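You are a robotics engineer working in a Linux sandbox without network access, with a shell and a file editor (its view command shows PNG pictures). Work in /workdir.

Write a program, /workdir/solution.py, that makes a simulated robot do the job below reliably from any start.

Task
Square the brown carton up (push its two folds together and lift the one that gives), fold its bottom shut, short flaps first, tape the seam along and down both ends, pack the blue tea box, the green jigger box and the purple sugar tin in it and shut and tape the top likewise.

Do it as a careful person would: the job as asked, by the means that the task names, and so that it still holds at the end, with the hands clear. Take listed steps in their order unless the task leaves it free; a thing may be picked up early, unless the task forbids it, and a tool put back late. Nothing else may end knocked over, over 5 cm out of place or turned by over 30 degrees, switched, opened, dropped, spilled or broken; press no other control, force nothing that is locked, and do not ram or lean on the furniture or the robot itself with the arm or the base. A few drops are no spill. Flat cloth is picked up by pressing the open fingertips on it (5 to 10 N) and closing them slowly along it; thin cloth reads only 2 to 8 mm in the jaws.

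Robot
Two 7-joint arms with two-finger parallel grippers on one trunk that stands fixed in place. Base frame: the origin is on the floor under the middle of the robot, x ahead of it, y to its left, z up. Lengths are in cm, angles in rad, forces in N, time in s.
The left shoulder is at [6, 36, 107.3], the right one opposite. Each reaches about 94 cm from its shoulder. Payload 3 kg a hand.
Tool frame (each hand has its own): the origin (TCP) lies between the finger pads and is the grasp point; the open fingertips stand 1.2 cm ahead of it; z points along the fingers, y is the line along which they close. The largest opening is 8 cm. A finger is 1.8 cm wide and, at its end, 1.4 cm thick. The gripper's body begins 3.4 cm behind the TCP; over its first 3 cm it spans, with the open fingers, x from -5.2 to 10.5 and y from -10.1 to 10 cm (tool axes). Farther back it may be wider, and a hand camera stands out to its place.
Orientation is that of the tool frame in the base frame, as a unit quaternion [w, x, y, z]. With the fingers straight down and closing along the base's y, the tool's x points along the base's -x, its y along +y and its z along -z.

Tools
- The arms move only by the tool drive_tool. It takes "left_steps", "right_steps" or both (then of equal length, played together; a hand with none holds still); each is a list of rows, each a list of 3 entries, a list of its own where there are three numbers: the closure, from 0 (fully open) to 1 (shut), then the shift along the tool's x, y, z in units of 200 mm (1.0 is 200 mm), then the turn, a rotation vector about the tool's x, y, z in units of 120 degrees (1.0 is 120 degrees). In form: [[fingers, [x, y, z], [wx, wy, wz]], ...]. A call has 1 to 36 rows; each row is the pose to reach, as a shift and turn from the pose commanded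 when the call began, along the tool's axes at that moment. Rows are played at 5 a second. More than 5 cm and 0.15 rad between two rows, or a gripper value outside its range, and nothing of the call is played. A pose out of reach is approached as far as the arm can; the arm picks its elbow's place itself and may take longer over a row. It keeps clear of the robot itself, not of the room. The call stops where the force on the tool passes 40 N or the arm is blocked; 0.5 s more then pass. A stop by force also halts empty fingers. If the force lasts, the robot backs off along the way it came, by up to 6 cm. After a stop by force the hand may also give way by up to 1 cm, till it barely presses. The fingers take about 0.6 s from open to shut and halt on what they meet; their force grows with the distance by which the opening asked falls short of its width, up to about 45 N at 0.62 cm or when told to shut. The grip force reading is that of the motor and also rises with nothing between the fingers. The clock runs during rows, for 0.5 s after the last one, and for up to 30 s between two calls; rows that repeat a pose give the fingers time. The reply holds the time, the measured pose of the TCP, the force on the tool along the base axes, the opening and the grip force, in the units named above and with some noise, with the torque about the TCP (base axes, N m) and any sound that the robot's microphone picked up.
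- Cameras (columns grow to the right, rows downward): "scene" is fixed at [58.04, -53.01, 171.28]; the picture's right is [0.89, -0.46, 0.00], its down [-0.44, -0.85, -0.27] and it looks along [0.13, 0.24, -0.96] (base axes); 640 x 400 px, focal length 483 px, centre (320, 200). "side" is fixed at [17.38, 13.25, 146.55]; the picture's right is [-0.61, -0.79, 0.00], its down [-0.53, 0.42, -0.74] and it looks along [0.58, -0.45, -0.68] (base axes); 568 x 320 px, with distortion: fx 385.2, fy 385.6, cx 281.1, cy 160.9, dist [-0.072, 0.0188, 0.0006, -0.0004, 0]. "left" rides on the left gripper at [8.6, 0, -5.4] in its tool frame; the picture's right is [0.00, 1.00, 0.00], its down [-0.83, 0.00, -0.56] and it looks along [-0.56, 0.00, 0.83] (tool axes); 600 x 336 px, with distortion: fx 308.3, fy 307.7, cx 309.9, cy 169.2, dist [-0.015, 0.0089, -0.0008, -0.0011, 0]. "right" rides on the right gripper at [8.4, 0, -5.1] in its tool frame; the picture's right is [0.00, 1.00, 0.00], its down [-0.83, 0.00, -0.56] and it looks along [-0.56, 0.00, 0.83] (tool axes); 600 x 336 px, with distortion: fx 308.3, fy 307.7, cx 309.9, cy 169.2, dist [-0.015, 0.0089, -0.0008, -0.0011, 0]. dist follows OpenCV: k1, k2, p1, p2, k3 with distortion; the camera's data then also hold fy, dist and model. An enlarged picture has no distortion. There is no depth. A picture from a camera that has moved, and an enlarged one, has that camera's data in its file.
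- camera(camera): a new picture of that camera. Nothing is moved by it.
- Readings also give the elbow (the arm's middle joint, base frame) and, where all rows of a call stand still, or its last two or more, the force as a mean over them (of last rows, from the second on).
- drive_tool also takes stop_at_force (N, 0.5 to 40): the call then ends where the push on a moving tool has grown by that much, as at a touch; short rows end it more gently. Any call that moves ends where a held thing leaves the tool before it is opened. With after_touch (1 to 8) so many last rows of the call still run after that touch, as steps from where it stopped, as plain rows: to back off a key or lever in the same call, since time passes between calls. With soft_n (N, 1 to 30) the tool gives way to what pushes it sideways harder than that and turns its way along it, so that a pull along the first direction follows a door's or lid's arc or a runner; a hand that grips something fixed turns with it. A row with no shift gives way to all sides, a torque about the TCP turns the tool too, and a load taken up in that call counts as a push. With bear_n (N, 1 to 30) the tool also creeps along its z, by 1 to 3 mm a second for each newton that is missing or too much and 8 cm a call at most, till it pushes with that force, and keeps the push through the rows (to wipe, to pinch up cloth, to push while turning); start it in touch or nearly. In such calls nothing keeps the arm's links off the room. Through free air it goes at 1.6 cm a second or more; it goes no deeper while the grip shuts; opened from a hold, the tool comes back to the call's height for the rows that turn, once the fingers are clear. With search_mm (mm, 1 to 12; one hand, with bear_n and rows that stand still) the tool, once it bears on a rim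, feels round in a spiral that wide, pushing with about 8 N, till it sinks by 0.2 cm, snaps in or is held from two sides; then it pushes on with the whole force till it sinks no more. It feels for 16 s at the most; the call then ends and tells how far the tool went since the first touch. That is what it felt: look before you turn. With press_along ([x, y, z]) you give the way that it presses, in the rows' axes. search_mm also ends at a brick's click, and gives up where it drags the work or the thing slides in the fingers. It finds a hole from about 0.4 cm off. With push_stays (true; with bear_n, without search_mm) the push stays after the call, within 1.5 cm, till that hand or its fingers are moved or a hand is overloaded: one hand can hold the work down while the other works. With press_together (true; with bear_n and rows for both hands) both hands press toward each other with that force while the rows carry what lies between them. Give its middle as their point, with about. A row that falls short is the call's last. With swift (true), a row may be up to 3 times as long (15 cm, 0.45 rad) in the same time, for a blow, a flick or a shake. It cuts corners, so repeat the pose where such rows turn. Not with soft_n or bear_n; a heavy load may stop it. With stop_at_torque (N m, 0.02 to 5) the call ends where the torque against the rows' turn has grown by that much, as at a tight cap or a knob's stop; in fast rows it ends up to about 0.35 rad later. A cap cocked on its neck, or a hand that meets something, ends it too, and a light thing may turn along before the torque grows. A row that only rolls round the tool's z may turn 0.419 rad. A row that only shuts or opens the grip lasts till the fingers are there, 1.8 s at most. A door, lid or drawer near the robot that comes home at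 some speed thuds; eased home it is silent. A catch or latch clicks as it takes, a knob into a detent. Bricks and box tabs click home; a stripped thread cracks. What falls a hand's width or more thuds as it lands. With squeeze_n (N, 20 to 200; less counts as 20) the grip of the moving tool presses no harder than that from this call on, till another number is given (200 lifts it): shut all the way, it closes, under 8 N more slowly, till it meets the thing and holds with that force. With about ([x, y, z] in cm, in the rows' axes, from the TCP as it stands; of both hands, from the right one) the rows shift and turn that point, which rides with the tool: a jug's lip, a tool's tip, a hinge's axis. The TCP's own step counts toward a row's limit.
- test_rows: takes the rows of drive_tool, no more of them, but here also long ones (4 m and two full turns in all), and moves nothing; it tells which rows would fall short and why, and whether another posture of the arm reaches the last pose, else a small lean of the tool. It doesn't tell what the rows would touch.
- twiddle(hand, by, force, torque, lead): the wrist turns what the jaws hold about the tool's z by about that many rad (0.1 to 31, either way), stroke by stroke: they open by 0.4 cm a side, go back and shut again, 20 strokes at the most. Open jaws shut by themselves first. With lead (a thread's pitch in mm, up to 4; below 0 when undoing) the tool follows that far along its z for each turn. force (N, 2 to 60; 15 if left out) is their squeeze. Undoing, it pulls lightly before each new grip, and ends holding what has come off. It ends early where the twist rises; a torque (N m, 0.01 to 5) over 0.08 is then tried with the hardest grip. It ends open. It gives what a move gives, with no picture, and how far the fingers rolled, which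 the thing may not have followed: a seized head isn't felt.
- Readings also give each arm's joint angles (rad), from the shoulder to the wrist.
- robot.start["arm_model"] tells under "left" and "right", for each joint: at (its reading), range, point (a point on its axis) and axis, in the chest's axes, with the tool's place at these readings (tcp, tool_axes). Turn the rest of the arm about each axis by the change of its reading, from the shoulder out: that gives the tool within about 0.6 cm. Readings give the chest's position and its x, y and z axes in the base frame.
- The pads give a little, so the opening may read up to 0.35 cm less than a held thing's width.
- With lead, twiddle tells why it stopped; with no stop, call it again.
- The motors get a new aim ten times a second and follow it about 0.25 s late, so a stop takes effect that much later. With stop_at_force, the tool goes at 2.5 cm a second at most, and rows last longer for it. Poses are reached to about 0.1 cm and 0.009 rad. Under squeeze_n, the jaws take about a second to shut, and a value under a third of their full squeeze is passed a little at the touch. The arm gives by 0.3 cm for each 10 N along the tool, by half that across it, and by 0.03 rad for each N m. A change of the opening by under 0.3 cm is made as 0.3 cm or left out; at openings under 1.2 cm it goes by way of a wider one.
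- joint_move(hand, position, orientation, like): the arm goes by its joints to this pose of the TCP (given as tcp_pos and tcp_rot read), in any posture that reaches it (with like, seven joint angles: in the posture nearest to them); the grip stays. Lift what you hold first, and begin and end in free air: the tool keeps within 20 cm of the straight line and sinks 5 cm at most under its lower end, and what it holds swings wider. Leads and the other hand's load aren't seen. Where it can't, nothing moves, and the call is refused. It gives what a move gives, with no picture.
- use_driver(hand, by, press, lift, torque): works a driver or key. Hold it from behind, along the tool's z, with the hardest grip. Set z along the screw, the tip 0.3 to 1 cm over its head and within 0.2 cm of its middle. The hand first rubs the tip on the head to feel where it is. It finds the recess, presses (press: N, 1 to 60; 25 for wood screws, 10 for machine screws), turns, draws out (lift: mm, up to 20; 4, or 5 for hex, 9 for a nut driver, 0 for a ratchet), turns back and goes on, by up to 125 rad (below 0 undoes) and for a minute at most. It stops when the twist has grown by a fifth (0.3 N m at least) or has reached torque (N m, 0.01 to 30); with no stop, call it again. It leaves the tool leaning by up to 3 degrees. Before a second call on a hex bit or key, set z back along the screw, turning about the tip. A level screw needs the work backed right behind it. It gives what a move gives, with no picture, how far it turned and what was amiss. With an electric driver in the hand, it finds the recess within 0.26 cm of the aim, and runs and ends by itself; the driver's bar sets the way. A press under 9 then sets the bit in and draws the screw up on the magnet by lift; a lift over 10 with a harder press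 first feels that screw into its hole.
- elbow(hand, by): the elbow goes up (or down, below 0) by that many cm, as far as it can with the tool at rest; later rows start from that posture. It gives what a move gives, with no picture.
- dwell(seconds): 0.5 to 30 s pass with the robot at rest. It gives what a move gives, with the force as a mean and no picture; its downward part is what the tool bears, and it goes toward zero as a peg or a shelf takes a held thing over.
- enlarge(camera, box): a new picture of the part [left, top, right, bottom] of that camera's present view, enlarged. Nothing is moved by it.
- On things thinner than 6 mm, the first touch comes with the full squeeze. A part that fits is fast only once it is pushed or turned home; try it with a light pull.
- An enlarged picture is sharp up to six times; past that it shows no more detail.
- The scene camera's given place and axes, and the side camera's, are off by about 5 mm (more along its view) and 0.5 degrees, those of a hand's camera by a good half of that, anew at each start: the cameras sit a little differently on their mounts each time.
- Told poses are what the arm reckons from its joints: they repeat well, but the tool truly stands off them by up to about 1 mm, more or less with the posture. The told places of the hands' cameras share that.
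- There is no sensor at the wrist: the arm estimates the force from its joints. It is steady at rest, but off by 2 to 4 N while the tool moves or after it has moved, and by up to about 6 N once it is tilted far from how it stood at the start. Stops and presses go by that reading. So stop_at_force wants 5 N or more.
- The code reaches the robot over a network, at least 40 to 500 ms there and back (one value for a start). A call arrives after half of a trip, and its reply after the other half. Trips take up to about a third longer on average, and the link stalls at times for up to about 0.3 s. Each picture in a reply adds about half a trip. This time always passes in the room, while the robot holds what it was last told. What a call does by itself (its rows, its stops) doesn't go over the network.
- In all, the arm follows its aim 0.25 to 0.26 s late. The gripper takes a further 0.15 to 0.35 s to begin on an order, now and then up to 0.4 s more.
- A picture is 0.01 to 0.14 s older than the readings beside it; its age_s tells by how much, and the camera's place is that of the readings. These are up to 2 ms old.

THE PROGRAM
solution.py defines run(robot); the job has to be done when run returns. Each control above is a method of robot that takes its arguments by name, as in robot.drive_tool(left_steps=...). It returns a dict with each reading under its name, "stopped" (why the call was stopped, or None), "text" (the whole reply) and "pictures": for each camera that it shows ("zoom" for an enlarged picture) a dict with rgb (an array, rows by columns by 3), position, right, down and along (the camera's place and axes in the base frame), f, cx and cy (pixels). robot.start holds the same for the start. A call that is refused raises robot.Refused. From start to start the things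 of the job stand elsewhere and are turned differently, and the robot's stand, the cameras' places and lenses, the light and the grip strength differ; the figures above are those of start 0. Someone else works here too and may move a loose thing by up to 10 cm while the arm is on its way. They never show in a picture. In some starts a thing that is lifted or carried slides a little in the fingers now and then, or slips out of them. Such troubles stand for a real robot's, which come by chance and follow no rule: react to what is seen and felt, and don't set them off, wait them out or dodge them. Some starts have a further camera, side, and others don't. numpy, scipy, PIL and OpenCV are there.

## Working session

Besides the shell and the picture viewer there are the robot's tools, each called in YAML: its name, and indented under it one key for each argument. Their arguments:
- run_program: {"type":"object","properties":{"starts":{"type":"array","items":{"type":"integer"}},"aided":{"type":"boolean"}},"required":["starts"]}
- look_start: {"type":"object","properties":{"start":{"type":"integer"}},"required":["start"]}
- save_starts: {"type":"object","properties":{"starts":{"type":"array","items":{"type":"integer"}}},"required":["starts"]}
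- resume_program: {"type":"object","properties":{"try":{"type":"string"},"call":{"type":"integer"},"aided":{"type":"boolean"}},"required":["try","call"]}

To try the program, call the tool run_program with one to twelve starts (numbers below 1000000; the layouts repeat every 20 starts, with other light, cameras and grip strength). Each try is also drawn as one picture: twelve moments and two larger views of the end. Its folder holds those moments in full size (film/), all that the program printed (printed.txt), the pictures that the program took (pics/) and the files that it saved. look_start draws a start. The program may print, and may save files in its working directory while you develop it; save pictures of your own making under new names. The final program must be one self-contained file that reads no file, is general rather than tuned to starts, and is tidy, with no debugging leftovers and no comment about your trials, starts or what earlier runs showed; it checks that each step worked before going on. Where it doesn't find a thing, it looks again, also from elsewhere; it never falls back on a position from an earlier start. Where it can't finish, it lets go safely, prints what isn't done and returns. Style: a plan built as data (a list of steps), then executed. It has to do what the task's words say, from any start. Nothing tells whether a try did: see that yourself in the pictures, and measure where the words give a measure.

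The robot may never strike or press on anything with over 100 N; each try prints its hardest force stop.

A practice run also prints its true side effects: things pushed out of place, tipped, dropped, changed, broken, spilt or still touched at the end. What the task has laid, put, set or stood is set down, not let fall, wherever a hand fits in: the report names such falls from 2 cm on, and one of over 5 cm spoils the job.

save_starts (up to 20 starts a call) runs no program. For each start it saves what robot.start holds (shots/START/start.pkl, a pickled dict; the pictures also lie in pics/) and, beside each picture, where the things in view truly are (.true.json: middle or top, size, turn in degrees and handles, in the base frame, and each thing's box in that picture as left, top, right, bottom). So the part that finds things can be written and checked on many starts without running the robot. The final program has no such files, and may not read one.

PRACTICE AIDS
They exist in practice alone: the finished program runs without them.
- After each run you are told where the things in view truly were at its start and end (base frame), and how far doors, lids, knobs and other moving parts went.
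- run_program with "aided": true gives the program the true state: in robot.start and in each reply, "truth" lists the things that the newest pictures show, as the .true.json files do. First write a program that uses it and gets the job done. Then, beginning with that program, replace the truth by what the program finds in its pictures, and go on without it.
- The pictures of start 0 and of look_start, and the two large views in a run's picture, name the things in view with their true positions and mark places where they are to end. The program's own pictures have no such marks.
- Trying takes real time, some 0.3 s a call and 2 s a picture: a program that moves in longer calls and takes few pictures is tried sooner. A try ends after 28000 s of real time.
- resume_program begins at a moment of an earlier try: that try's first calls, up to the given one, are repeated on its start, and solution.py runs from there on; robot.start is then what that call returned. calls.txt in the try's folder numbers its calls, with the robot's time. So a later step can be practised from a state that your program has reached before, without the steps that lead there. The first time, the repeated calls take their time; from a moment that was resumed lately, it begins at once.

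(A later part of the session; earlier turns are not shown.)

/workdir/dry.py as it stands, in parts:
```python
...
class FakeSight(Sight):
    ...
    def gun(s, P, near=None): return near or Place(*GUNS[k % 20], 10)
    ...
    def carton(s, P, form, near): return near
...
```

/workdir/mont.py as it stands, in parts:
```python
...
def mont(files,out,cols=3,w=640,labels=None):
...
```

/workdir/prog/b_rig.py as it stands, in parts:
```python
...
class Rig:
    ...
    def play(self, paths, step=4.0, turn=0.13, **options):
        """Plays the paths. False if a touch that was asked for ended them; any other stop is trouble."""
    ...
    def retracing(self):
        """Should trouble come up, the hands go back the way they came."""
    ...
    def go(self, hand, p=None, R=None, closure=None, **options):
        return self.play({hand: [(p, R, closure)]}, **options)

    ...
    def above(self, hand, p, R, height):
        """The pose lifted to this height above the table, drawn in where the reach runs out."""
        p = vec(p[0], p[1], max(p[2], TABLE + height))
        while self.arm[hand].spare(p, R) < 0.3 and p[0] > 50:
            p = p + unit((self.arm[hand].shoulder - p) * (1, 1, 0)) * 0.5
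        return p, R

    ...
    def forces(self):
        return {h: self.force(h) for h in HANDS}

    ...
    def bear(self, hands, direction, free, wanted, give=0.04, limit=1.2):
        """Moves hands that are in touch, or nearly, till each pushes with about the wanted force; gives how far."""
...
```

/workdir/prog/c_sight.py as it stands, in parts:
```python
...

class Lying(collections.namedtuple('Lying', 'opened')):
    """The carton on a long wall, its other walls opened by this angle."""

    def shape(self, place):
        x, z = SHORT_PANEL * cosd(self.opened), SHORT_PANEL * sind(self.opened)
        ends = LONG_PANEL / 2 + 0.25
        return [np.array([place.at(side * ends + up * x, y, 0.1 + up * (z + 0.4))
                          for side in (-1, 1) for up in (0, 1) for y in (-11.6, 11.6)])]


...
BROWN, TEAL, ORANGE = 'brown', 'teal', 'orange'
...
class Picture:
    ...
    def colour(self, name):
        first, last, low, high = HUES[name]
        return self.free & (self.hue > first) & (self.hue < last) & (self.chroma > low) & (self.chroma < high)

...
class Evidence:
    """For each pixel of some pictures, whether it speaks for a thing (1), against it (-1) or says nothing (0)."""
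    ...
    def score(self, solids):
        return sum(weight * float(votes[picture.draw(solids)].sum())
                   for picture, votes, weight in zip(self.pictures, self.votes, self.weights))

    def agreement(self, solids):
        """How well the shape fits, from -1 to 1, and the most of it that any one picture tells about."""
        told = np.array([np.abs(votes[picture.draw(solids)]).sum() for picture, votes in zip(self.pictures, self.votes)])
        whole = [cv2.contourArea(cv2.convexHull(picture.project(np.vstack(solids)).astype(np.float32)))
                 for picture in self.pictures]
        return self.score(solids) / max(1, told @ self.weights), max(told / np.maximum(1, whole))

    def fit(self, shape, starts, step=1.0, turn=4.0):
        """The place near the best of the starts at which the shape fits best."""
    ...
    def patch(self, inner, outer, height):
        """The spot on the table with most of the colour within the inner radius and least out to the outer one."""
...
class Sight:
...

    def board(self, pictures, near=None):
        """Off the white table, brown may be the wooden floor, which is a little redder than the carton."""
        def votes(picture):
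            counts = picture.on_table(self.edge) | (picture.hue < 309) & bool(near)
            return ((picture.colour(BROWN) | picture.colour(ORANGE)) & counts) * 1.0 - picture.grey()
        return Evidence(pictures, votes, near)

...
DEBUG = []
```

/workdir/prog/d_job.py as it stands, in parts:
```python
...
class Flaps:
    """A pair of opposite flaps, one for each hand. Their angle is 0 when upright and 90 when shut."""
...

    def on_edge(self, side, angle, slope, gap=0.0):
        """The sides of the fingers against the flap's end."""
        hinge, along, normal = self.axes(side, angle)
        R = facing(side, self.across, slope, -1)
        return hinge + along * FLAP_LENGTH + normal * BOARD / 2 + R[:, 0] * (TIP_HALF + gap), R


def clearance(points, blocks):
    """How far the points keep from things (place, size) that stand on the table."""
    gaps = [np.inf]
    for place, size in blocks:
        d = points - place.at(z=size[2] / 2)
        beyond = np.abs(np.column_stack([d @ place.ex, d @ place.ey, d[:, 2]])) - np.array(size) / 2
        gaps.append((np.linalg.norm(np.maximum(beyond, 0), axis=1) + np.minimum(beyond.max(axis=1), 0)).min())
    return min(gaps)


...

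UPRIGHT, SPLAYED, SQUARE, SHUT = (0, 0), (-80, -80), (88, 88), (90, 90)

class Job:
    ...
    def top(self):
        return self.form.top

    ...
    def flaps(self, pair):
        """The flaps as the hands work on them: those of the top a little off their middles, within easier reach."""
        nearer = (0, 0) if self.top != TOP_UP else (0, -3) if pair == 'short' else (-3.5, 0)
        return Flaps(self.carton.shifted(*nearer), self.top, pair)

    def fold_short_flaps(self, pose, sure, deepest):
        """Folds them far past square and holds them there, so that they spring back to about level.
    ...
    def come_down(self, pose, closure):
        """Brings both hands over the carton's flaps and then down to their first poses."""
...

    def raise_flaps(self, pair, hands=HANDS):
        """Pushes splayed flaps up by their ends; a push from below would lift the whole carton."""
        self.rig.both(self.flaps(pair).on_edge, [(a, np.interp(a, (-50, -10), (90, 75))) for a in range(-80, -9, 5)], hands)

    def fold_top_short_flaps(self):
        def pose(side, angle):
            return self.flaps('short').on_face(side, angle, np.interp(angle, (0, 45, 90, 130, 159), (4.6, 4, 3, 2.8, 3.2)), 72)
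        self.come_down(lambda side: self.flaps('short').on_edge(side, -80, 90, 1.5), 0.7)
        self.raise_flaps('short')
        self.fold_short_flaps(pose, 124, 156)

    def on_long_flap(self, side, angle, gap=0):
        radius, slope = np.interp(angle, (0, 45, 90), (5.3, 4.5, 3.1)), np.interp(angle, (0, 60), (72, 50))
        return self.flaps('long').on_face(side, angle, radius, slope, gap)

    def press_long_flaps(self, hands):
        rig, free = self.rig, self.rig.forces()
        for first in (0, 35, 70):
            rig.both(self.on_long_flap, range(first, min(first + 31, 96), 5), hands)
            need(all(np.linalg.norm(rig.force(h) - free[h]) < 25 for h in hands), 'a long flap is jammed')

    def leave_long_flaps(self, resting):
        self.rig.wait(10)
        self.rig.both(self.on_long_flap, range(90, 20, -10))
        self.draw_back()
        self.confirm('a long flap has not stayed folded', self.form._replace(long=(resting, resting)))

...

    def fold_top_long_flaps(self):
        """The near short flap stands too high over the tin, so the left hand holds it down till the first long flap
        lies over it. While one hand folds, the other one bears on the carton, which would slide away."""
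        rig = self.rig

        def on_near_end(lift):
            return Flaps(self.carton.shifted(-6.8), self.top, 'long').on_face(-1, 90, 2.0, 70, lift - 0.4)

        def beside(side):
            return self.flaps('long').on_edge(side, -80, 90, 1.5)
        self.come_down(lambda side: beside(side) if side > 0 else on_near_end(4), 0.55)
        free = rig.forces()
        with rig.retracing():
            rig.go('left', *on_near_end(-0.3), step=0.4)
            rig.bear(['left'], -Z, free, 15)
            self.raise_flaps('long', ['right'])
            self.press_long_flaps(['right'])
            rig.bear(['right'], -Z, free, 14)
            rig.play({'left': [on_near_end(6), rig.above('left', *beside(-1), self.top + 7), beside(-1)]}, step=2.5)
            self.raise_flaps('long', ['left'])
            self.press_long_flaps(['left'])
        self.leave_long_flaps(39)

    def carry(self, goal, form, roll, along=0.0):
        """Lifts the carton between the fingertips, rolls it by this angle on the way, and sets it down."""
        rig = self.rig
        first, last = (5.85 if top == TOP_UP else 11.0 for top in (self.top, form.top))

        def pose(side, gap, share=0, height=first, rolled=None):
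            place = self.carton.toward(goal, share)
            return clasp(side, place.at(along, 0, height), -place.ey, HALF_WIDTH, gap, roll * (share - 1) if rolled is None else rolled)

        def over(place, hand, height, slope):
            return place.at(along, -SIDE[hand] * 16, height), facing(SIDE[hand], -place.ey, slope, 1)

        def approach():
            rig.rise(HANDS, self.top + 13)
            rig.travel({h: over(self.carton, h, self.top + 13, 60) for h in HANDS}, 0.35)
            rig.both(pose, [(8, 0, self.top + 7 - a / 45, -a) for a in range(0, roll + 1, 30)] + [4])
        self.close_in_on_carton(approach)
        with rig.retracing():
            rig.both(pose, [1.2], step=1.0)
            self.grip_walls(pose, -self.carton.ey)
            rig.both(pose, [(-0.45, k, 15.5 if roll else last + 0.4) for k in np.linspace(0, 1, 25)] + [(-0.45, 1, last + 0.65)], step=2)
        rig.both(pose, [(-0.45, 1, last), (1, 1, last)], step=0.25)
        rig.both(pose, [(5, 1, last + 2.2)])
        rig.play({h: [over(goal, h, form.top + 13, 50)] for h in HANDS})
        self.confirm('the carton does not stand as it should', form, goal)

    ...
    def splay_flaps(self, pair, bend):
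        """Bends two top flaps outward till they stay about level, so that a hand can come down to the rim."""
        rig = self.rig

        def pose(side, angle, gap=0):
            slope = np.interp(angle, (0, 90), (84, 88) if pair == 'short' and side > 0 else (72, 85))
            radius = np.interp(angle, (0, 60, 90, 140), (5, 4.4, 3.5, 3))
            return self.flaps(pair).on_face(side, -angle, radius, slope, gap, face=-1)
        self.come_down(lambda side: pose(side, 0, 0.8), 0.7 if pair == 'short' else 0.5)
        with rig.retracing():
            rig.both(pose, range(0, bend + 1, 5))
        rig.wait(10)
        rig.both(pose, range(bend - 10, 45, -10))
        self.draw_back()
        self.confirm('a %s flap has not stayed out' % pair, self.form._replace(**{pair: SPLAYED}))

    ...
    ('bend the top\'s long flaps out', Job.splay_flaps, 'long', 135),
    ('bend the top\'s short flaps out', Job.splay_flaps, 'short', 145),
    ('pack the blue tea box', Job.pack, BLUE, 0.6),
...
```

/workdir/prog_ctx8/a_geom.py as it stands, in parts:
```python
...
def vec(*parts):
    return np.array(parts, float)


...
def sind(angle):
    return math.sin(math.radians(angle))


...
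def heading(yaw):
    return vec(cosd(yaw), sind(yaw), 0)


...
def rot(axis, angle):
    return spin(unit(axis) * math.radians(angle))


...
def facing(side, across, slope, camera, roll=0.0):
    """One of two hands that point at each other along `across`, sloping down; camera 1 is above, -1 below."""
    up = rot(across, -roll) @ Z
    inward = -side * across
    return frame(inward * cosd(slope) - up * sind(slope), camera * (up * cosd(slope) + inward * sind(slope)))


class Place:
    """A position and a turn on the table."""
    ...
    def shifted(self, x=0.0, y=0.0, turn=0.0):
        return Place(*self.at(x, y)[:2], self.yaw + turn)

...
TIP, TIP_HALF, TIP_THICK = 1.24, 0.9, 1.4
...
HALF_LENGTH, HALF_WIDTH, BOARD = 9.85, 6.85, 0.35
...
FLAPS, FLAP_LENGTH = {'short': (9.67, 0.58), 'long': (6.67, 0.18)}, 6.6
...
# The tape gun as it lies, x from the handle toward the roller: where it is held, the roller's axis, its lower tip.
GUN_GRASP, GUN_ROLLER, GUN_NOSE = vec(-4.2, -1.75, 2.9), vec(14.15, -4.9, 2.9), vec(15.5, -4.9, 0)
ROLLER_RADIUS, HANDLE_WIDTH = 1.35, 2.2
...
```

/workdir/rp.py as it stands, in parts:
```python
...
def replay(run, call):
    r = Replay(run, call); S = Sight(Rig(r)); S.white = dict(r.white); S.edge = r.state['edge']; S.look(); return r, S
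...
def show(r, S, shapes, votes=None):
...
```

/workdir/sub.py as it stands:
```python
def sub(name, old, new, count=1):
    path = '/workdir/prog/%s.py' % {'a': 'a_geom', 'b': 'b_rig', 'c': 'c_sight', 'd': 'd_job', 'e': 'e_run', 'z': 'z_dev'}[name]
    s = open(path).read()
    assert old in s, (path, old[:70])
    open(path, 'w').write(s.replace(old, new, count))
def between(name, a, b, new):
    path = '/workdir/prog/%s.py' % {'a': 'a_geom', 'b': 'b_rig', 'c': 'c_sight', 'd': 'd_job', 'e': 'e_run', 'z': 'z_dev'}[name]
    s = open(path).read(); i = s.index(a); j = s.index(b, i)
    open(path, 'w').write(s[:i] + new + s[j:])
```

View /workdir/v/m.png

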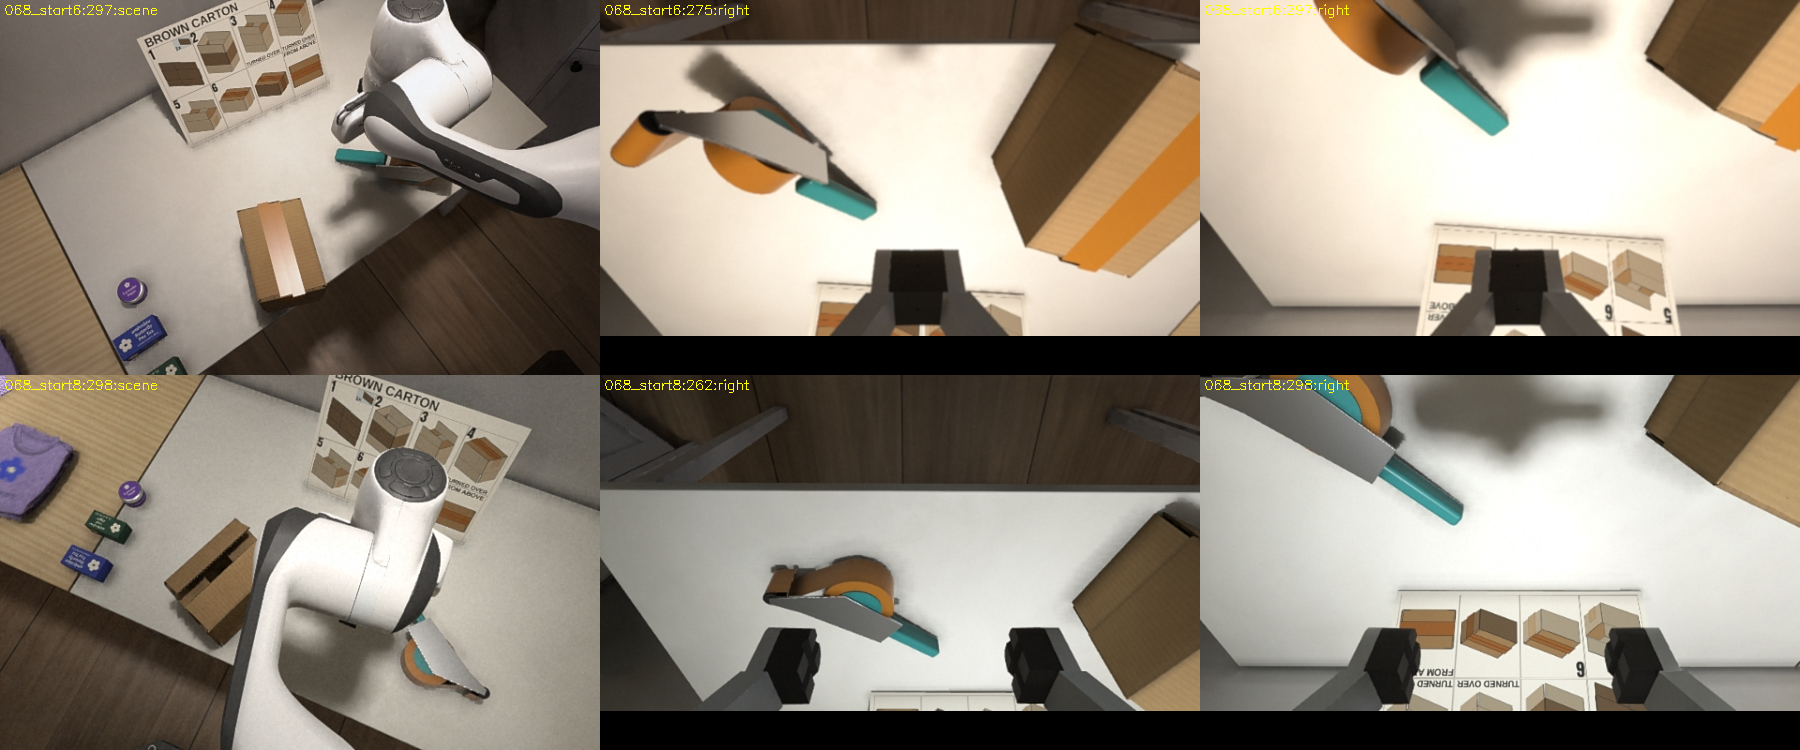

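```bash
cd /workdir && python3 - <<'E'
from sub import *
between('d', '    def on_edge(self', '\n\ndef clearance', '''    def on_edge(self, side, angle, slope, gap=0.0):
        """The sides of the fingers against the flap's end, the fingertips 2 cm below it."""
        hinge, along, normal = self.axes(side, angle)
        R = facing(side, self.across, slope, -1)
        return hinge + along * FLAP_LENGTH + normal * BOARD / 2 + R @ vec(TIP_HALF, 0, 2 - TIP) + side * self.across * gap, R
''')
between('d', '    def raise_flaps(self', '    def on_long_flap', '''    def fold_top_short_flaps(self):
        """Pushes them up by their ends, since a push from below would lift the carton, and then folds them in."""
        def at_end(side, angle, gap=0):
            return self.flaps('short').on_edge(side, angle, np.interp(angle, (-50, -10), (88, 75)), gap)

        def on_face(side, angle):
            return self.flaps('short').on_face(side, angle, np.interp(angle, (0, 45, 90, 130, 159), (4.6, 4, 3, 2.8, 3.2)), 72)
        self.come_down(lambda side: at_end(side, -70, 1.5), 0.7)
        self.rig.both(at_end, range(-70, -9, 5))
        self.fold_short_flaps(on_face, 124, 156)

''')
between('d', '    def fold_top_long_flaps(self', '    def carry(self', '''    def fold_top_long_flaps(self):
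        """The near short flap stands too high over the tin, so the left hand holds it down till the first long flap
        lies over it. While one hand folds, the other one bears on the carton, which would slide away."""
        rig = self.rig

        def on_near_end(lift):
            return Flaps(self.carton.shifted(-6.8), self.top, 'long').on_face(-1, 90, 2.0, 70, lift - 0.4)

        def at_end(side, angle=-92, gap=3):
            return self.flaps('long').on_edge(side, angle, np.interp(angle, (-50, -20), (52, 75)), gap)

        def fold(hand):
            rig.both(at_end, [(angle, 0) for angle in range(-92, -9, 4)], [hand])
            self.press_long_flaps([hand])
        self.come_down(lambda side: at_end(side) if side > 0 else on_near_end(4), 0.55)
        free = rig.forces()
        with rig.retracing():
            rig.go('left', *on_near_end(-0.3), step=0.4)
            rig.bear(['left'], -Z, free, 15)
            fold('right')
            rig.bear(['right'], -Z, free, 14)
            rig.play({'left': [on_near_end(6), rig.above('left', *at_end(-1), self.top + 7), at_end(-1)]}, step=2.5)
            fold('left')
        self.leave_long_flaps(39)

''')
sub('d', "Job.splay_flaps, 'short', 145)", "Job.splay_flaps, 'short', 110)")
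sub('d', "range(bend - 10, 45, -10)", "range(bend - 10, 25, -10)")
sub('d', "self.form._replace(**{pair: SPLAYED})", "self.form._replace(**{pair: (-0.58 * bend,) * 2})")
sub('d', "UPRIGHT, SPLAYED, SQUARE, SHUT = (0, 0), (-80, -80), (88, 88), (90, 90)", "UPRIGHT, SQUARE, SHUT = (0, 0), (88, 88), (90, 90)")
sub('d', "till they stay about level, so", "till they stay out, so")

sub('a', "GUN_GRASP, GUN_ROLLER, GUN_NOSE =", "GUN_MIDDLE, GUN_ROLL, GUN_BUTT = vec(0, 0, 2.8), vec(3.7, 0.95, 2.8), vec(-13.2, -1.75, 2.8)\nGUN_GRASP, GUN_ROLLER, GUN_NOSE =")
sub('c', '''class Lying(''', '''class Lie(collections.namedtuple('Lie', 'roll pitch height')):
    """A way for the tape gun to lie: rolled about its handle, its nose raised, its middle this high."""

    def axes(self, place):
        return rot(Z, place.yaw) @ rot(Y, -self.pitch) @ rot(X, self.roll)

    def at(self, place, points):
        return place.at(z=self.height) + (points - GUN_MIDDLE) @ self.axes(place).T

    def shape(self, place):
        """The handle and the roll, less what the side plate hides when it is on top."""
        handle = np.array(list(itertools.product((-14.7, -2.4), (-2.65, -0.8), (1.3, 4.25))))
        roll = [GUN_ROLL + 5.2 * heading(a) + Z * z for a in range(0, 360, 20) for z in (-2.3, 2.3)
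                if self.roll != 180 or sind(a) > 0]
        return [self.at(place, handle), self.at(place, np.array(roll))]


PLATE_DOWN, PLATE_UP, ON_BACK, ON_ROLLER = Lie(0, 0, 2.8), Lie(180, 0, 2.7), Lie(-90, 21.5, 4.8), Lie(90, 6.5, 4.6)


class Lying(''')
sub('c', '''    def board(self, pictures''', '''    def gun_lie(self, pictures):
        """How and where the tape gun lies, whichever way it has fallen."""
        teal = Evidence(pictures, lambda picture: picture.colour(TEAL) * 2.0 - picture.free)
        both = Evidence(pictures, lambda picture: (picture.colour(TEAL) | picture.colour(ORANGE)) * 2.0 - picture.free)
        x, y = teal.patch(4, 4, 4)
        fits = []
        for lie in (PLATE_DOWN, PLATE_UP, ON_BACK, ON_ROLLER):
            spots = lie.at(Place(0, 0, 0), np.array([GUN_ROLL, GUN_GRASP, GUN_BUTT, (GUN_GRASP + GUN_BUTT) / 2]))
            starts = [both.fit(lie.shape, [Place(x, y, yaw).shifted(-u, -v) for yaw in range(-180, 180, 10)]) for u, v, _ in spots]
            place = both.fit(lie.shape, starts)
            fits.append((both.score(lie.shape(place)), lie, place))
        _, lie, place = max(fits, key=lambda fit: fit[0])
        handle, roll = lie.shape(place)
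        parts = teal.agreement([handle]), both.agreement([roll])
        DEBUG.append(('lie', parts, [f[0] / 1000 for f in fits]))
        return (lie, place) if all(fits > 0.3 and told > 0.7 for fits, told in parts) else None

    def board(self, pictures''')
E
python3 dry.py 7 15 2>&1 | cut -c1-200; python3 dry.py 15 v | grep -E "^  1[67]"
cat > gl.py <<'E'
"""gl.py RUN:CALL... overlay of gun_lie"""
from rp import *
ims = []
for a in sys.argv[1:]:
    run, call = a.split(':'); r, S = replay(run, int(call)); import time; t = time.time(); f = S.gun_lie(S.pictures)
    print(a, f, np.round(DEBUG[-1][1], 2).tolist(), np.round(DEBUG[-1][2], 1), '%.1fs' % (time.time() - t), S.gun(S.pictures))
    E = Evidence(S.pictures, lambda p: (p.colour(TEAL) | p.colour(ORANGE)) * 1.0)
    I = show(r, S, [f[0].shape(f[1])] if f else [], E); ims += [I[0], I[-1]]
mont(ims, 'v/m.png', 4, 480, [''] * len(ims))
E
grep -E "gun " runs/068_start6/sight.txt | sed -n 3,7p | cut -c1-140;  grep -E "gun " runs/068_start8/sight.txt | sed -n 3,6p | cut -c1-140
```

```text
START 7
  calls 286 rows 2405
START 15
  16 fold the top's s: spare 0.1 right 487
  calls 328 rows 2887
  16 fold the top's s: miss 0.02 right 503 [0.12, 1.1, 0.21, 0.9, -0.19, 1.18, -2.5] | gap 2.6 438 | wrists 25.2 438 | low 8.6 left 441 | margin 0.5 right q4 485 | spare 0.1 right 487
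  17 fold the top's l: miss 0.03 left 485 [0.43, 0.38, 0.17, 1.92, -0.0, 0.67, -0.45] | gap 1.3 549 | wrists 26.5 540 | low 5.0 left 540 | margin 0.67 right q4 485 | spare 5.7 right 485
8 put the tape gun back (call 256, t=455)
  #260 gun  None [0.91 0.98 -1.00 1.15] true (70.90, -45.70, -142.0 deg) reck +8.8 -14.3 -28  0.6s
  #264 gun  None [0.91 0.98 -1.00 1.15] true (70.90, -45.70, -142.0 deg) reck +8.8 -14.3 -28  0.7s
  #269 gun  None [0.82 0.97 -1.00 1.14] true (70.90, -45.70, -142.0 deg) reck +8.8 -14.3 -28  0.8s
  #275 gun  None [0.53 0.97 -1.00 1.11] true (70.90, -45.70, -142.0 deg) reck +8.8 -14.3 -28  0.7s
  #255 gun  None [0.14 0.98 -1.00 1.06] true (71.60, -51.70, -130.0 deg) reck +3.3 -13.4 -40  0.6s
  #260 gun  None [-0.66 1.08 -0.04 1.01] true (71.90, -51.90, -130.0 deg) reck +3.0 -13.2 -40  0.5s
  #266 gun  None [0.08 1.00 -0.57 1.00] true (72.00, -51.90, -131.0 deg) reck +2.9 -13.2 -39  0.5s
  #273 gun  None [0.31 0.96 -1.00 1.12] true (72.30, -52.00, -131.0 deg) reck +2.6 -13.1 -39  0.5s
```

```bash
cd /workdir && python3 gl.py 068_start6:260 068_start6:275 068_start8:255 068_start8:260 068_start8:236 068_start8:245 2>&1 | cut -c1-260
```

```text
068_start6:260 None [[-0.54, 1.07], [0.04, 0.94]] [-1.4 -0.2 -0.9 -0.9] 1.5s None
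068_start6:275 None [[0.23, 0.98], [0.11, 0.97]] [-0.4  1.  -1.  -1.3] 1.8s None
068_start8:255 None [[0.26, 0.93], [0.08, 0.87]] [-2.6  0.8 -1.  -1.3] 1.5s None
068_start8:260 None [[-0.63, 1.0], [-0.05, 0.94]] [-3.9 -0.4 -3.1 -3.1] 1.6s None
068_start8:236 None [[-0.0, 0.0], [0.76, 0.76]] [1.1 1.  1.2 1.2] 1.0s None
068_start8:245 (Lie(roll=0, pitch=0, height=2.8), (77.91, -64.58, 9.8 deg)) [[0.68, 1.09], [0.35, 1.02]] [15.9  6.  10.6 12.5] 2.3s (74.87, -65.10, 9.8 deg)
```

View /workdir/v/m.png

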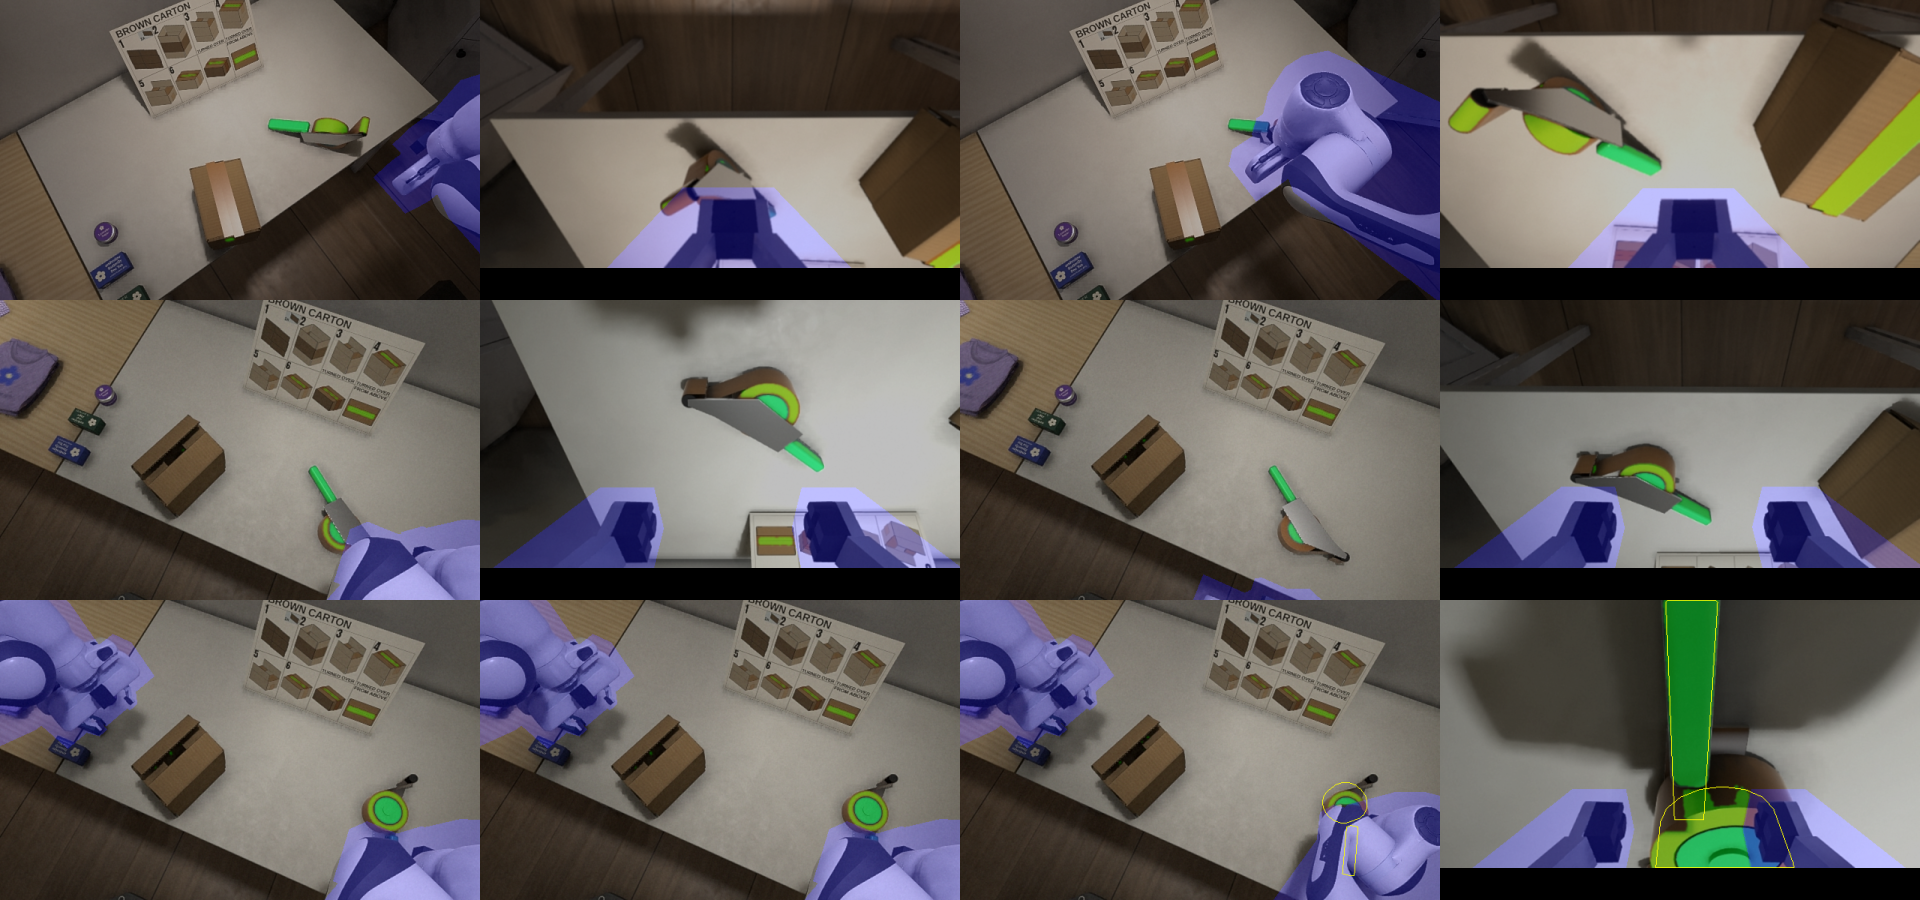

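```bash
cd /workdir && ls && wc -l prog/*
```

```text
build
cf.py
dry.py
ds.pkl
ds.py
dt.py
ends.py
gam.py
gl.py
lay.py
log.py
mk
mont.py
pic.py
pics
prog
prog_ctx5
prog_ctx8
rp.py
runs
shots
solution.py
src
st.py
st1.py
start0
sub.py
t1.py
t2.py
tools.py
v
  132 prog/a_geom.py
  234 prog/b_rig.py
   37 prog/c_aided.py
  398 prog/c_sight.py
  808 prog/d_job.py
   24 prog/e_run.py
  101 prog/z_dev.py
 1734 total
```

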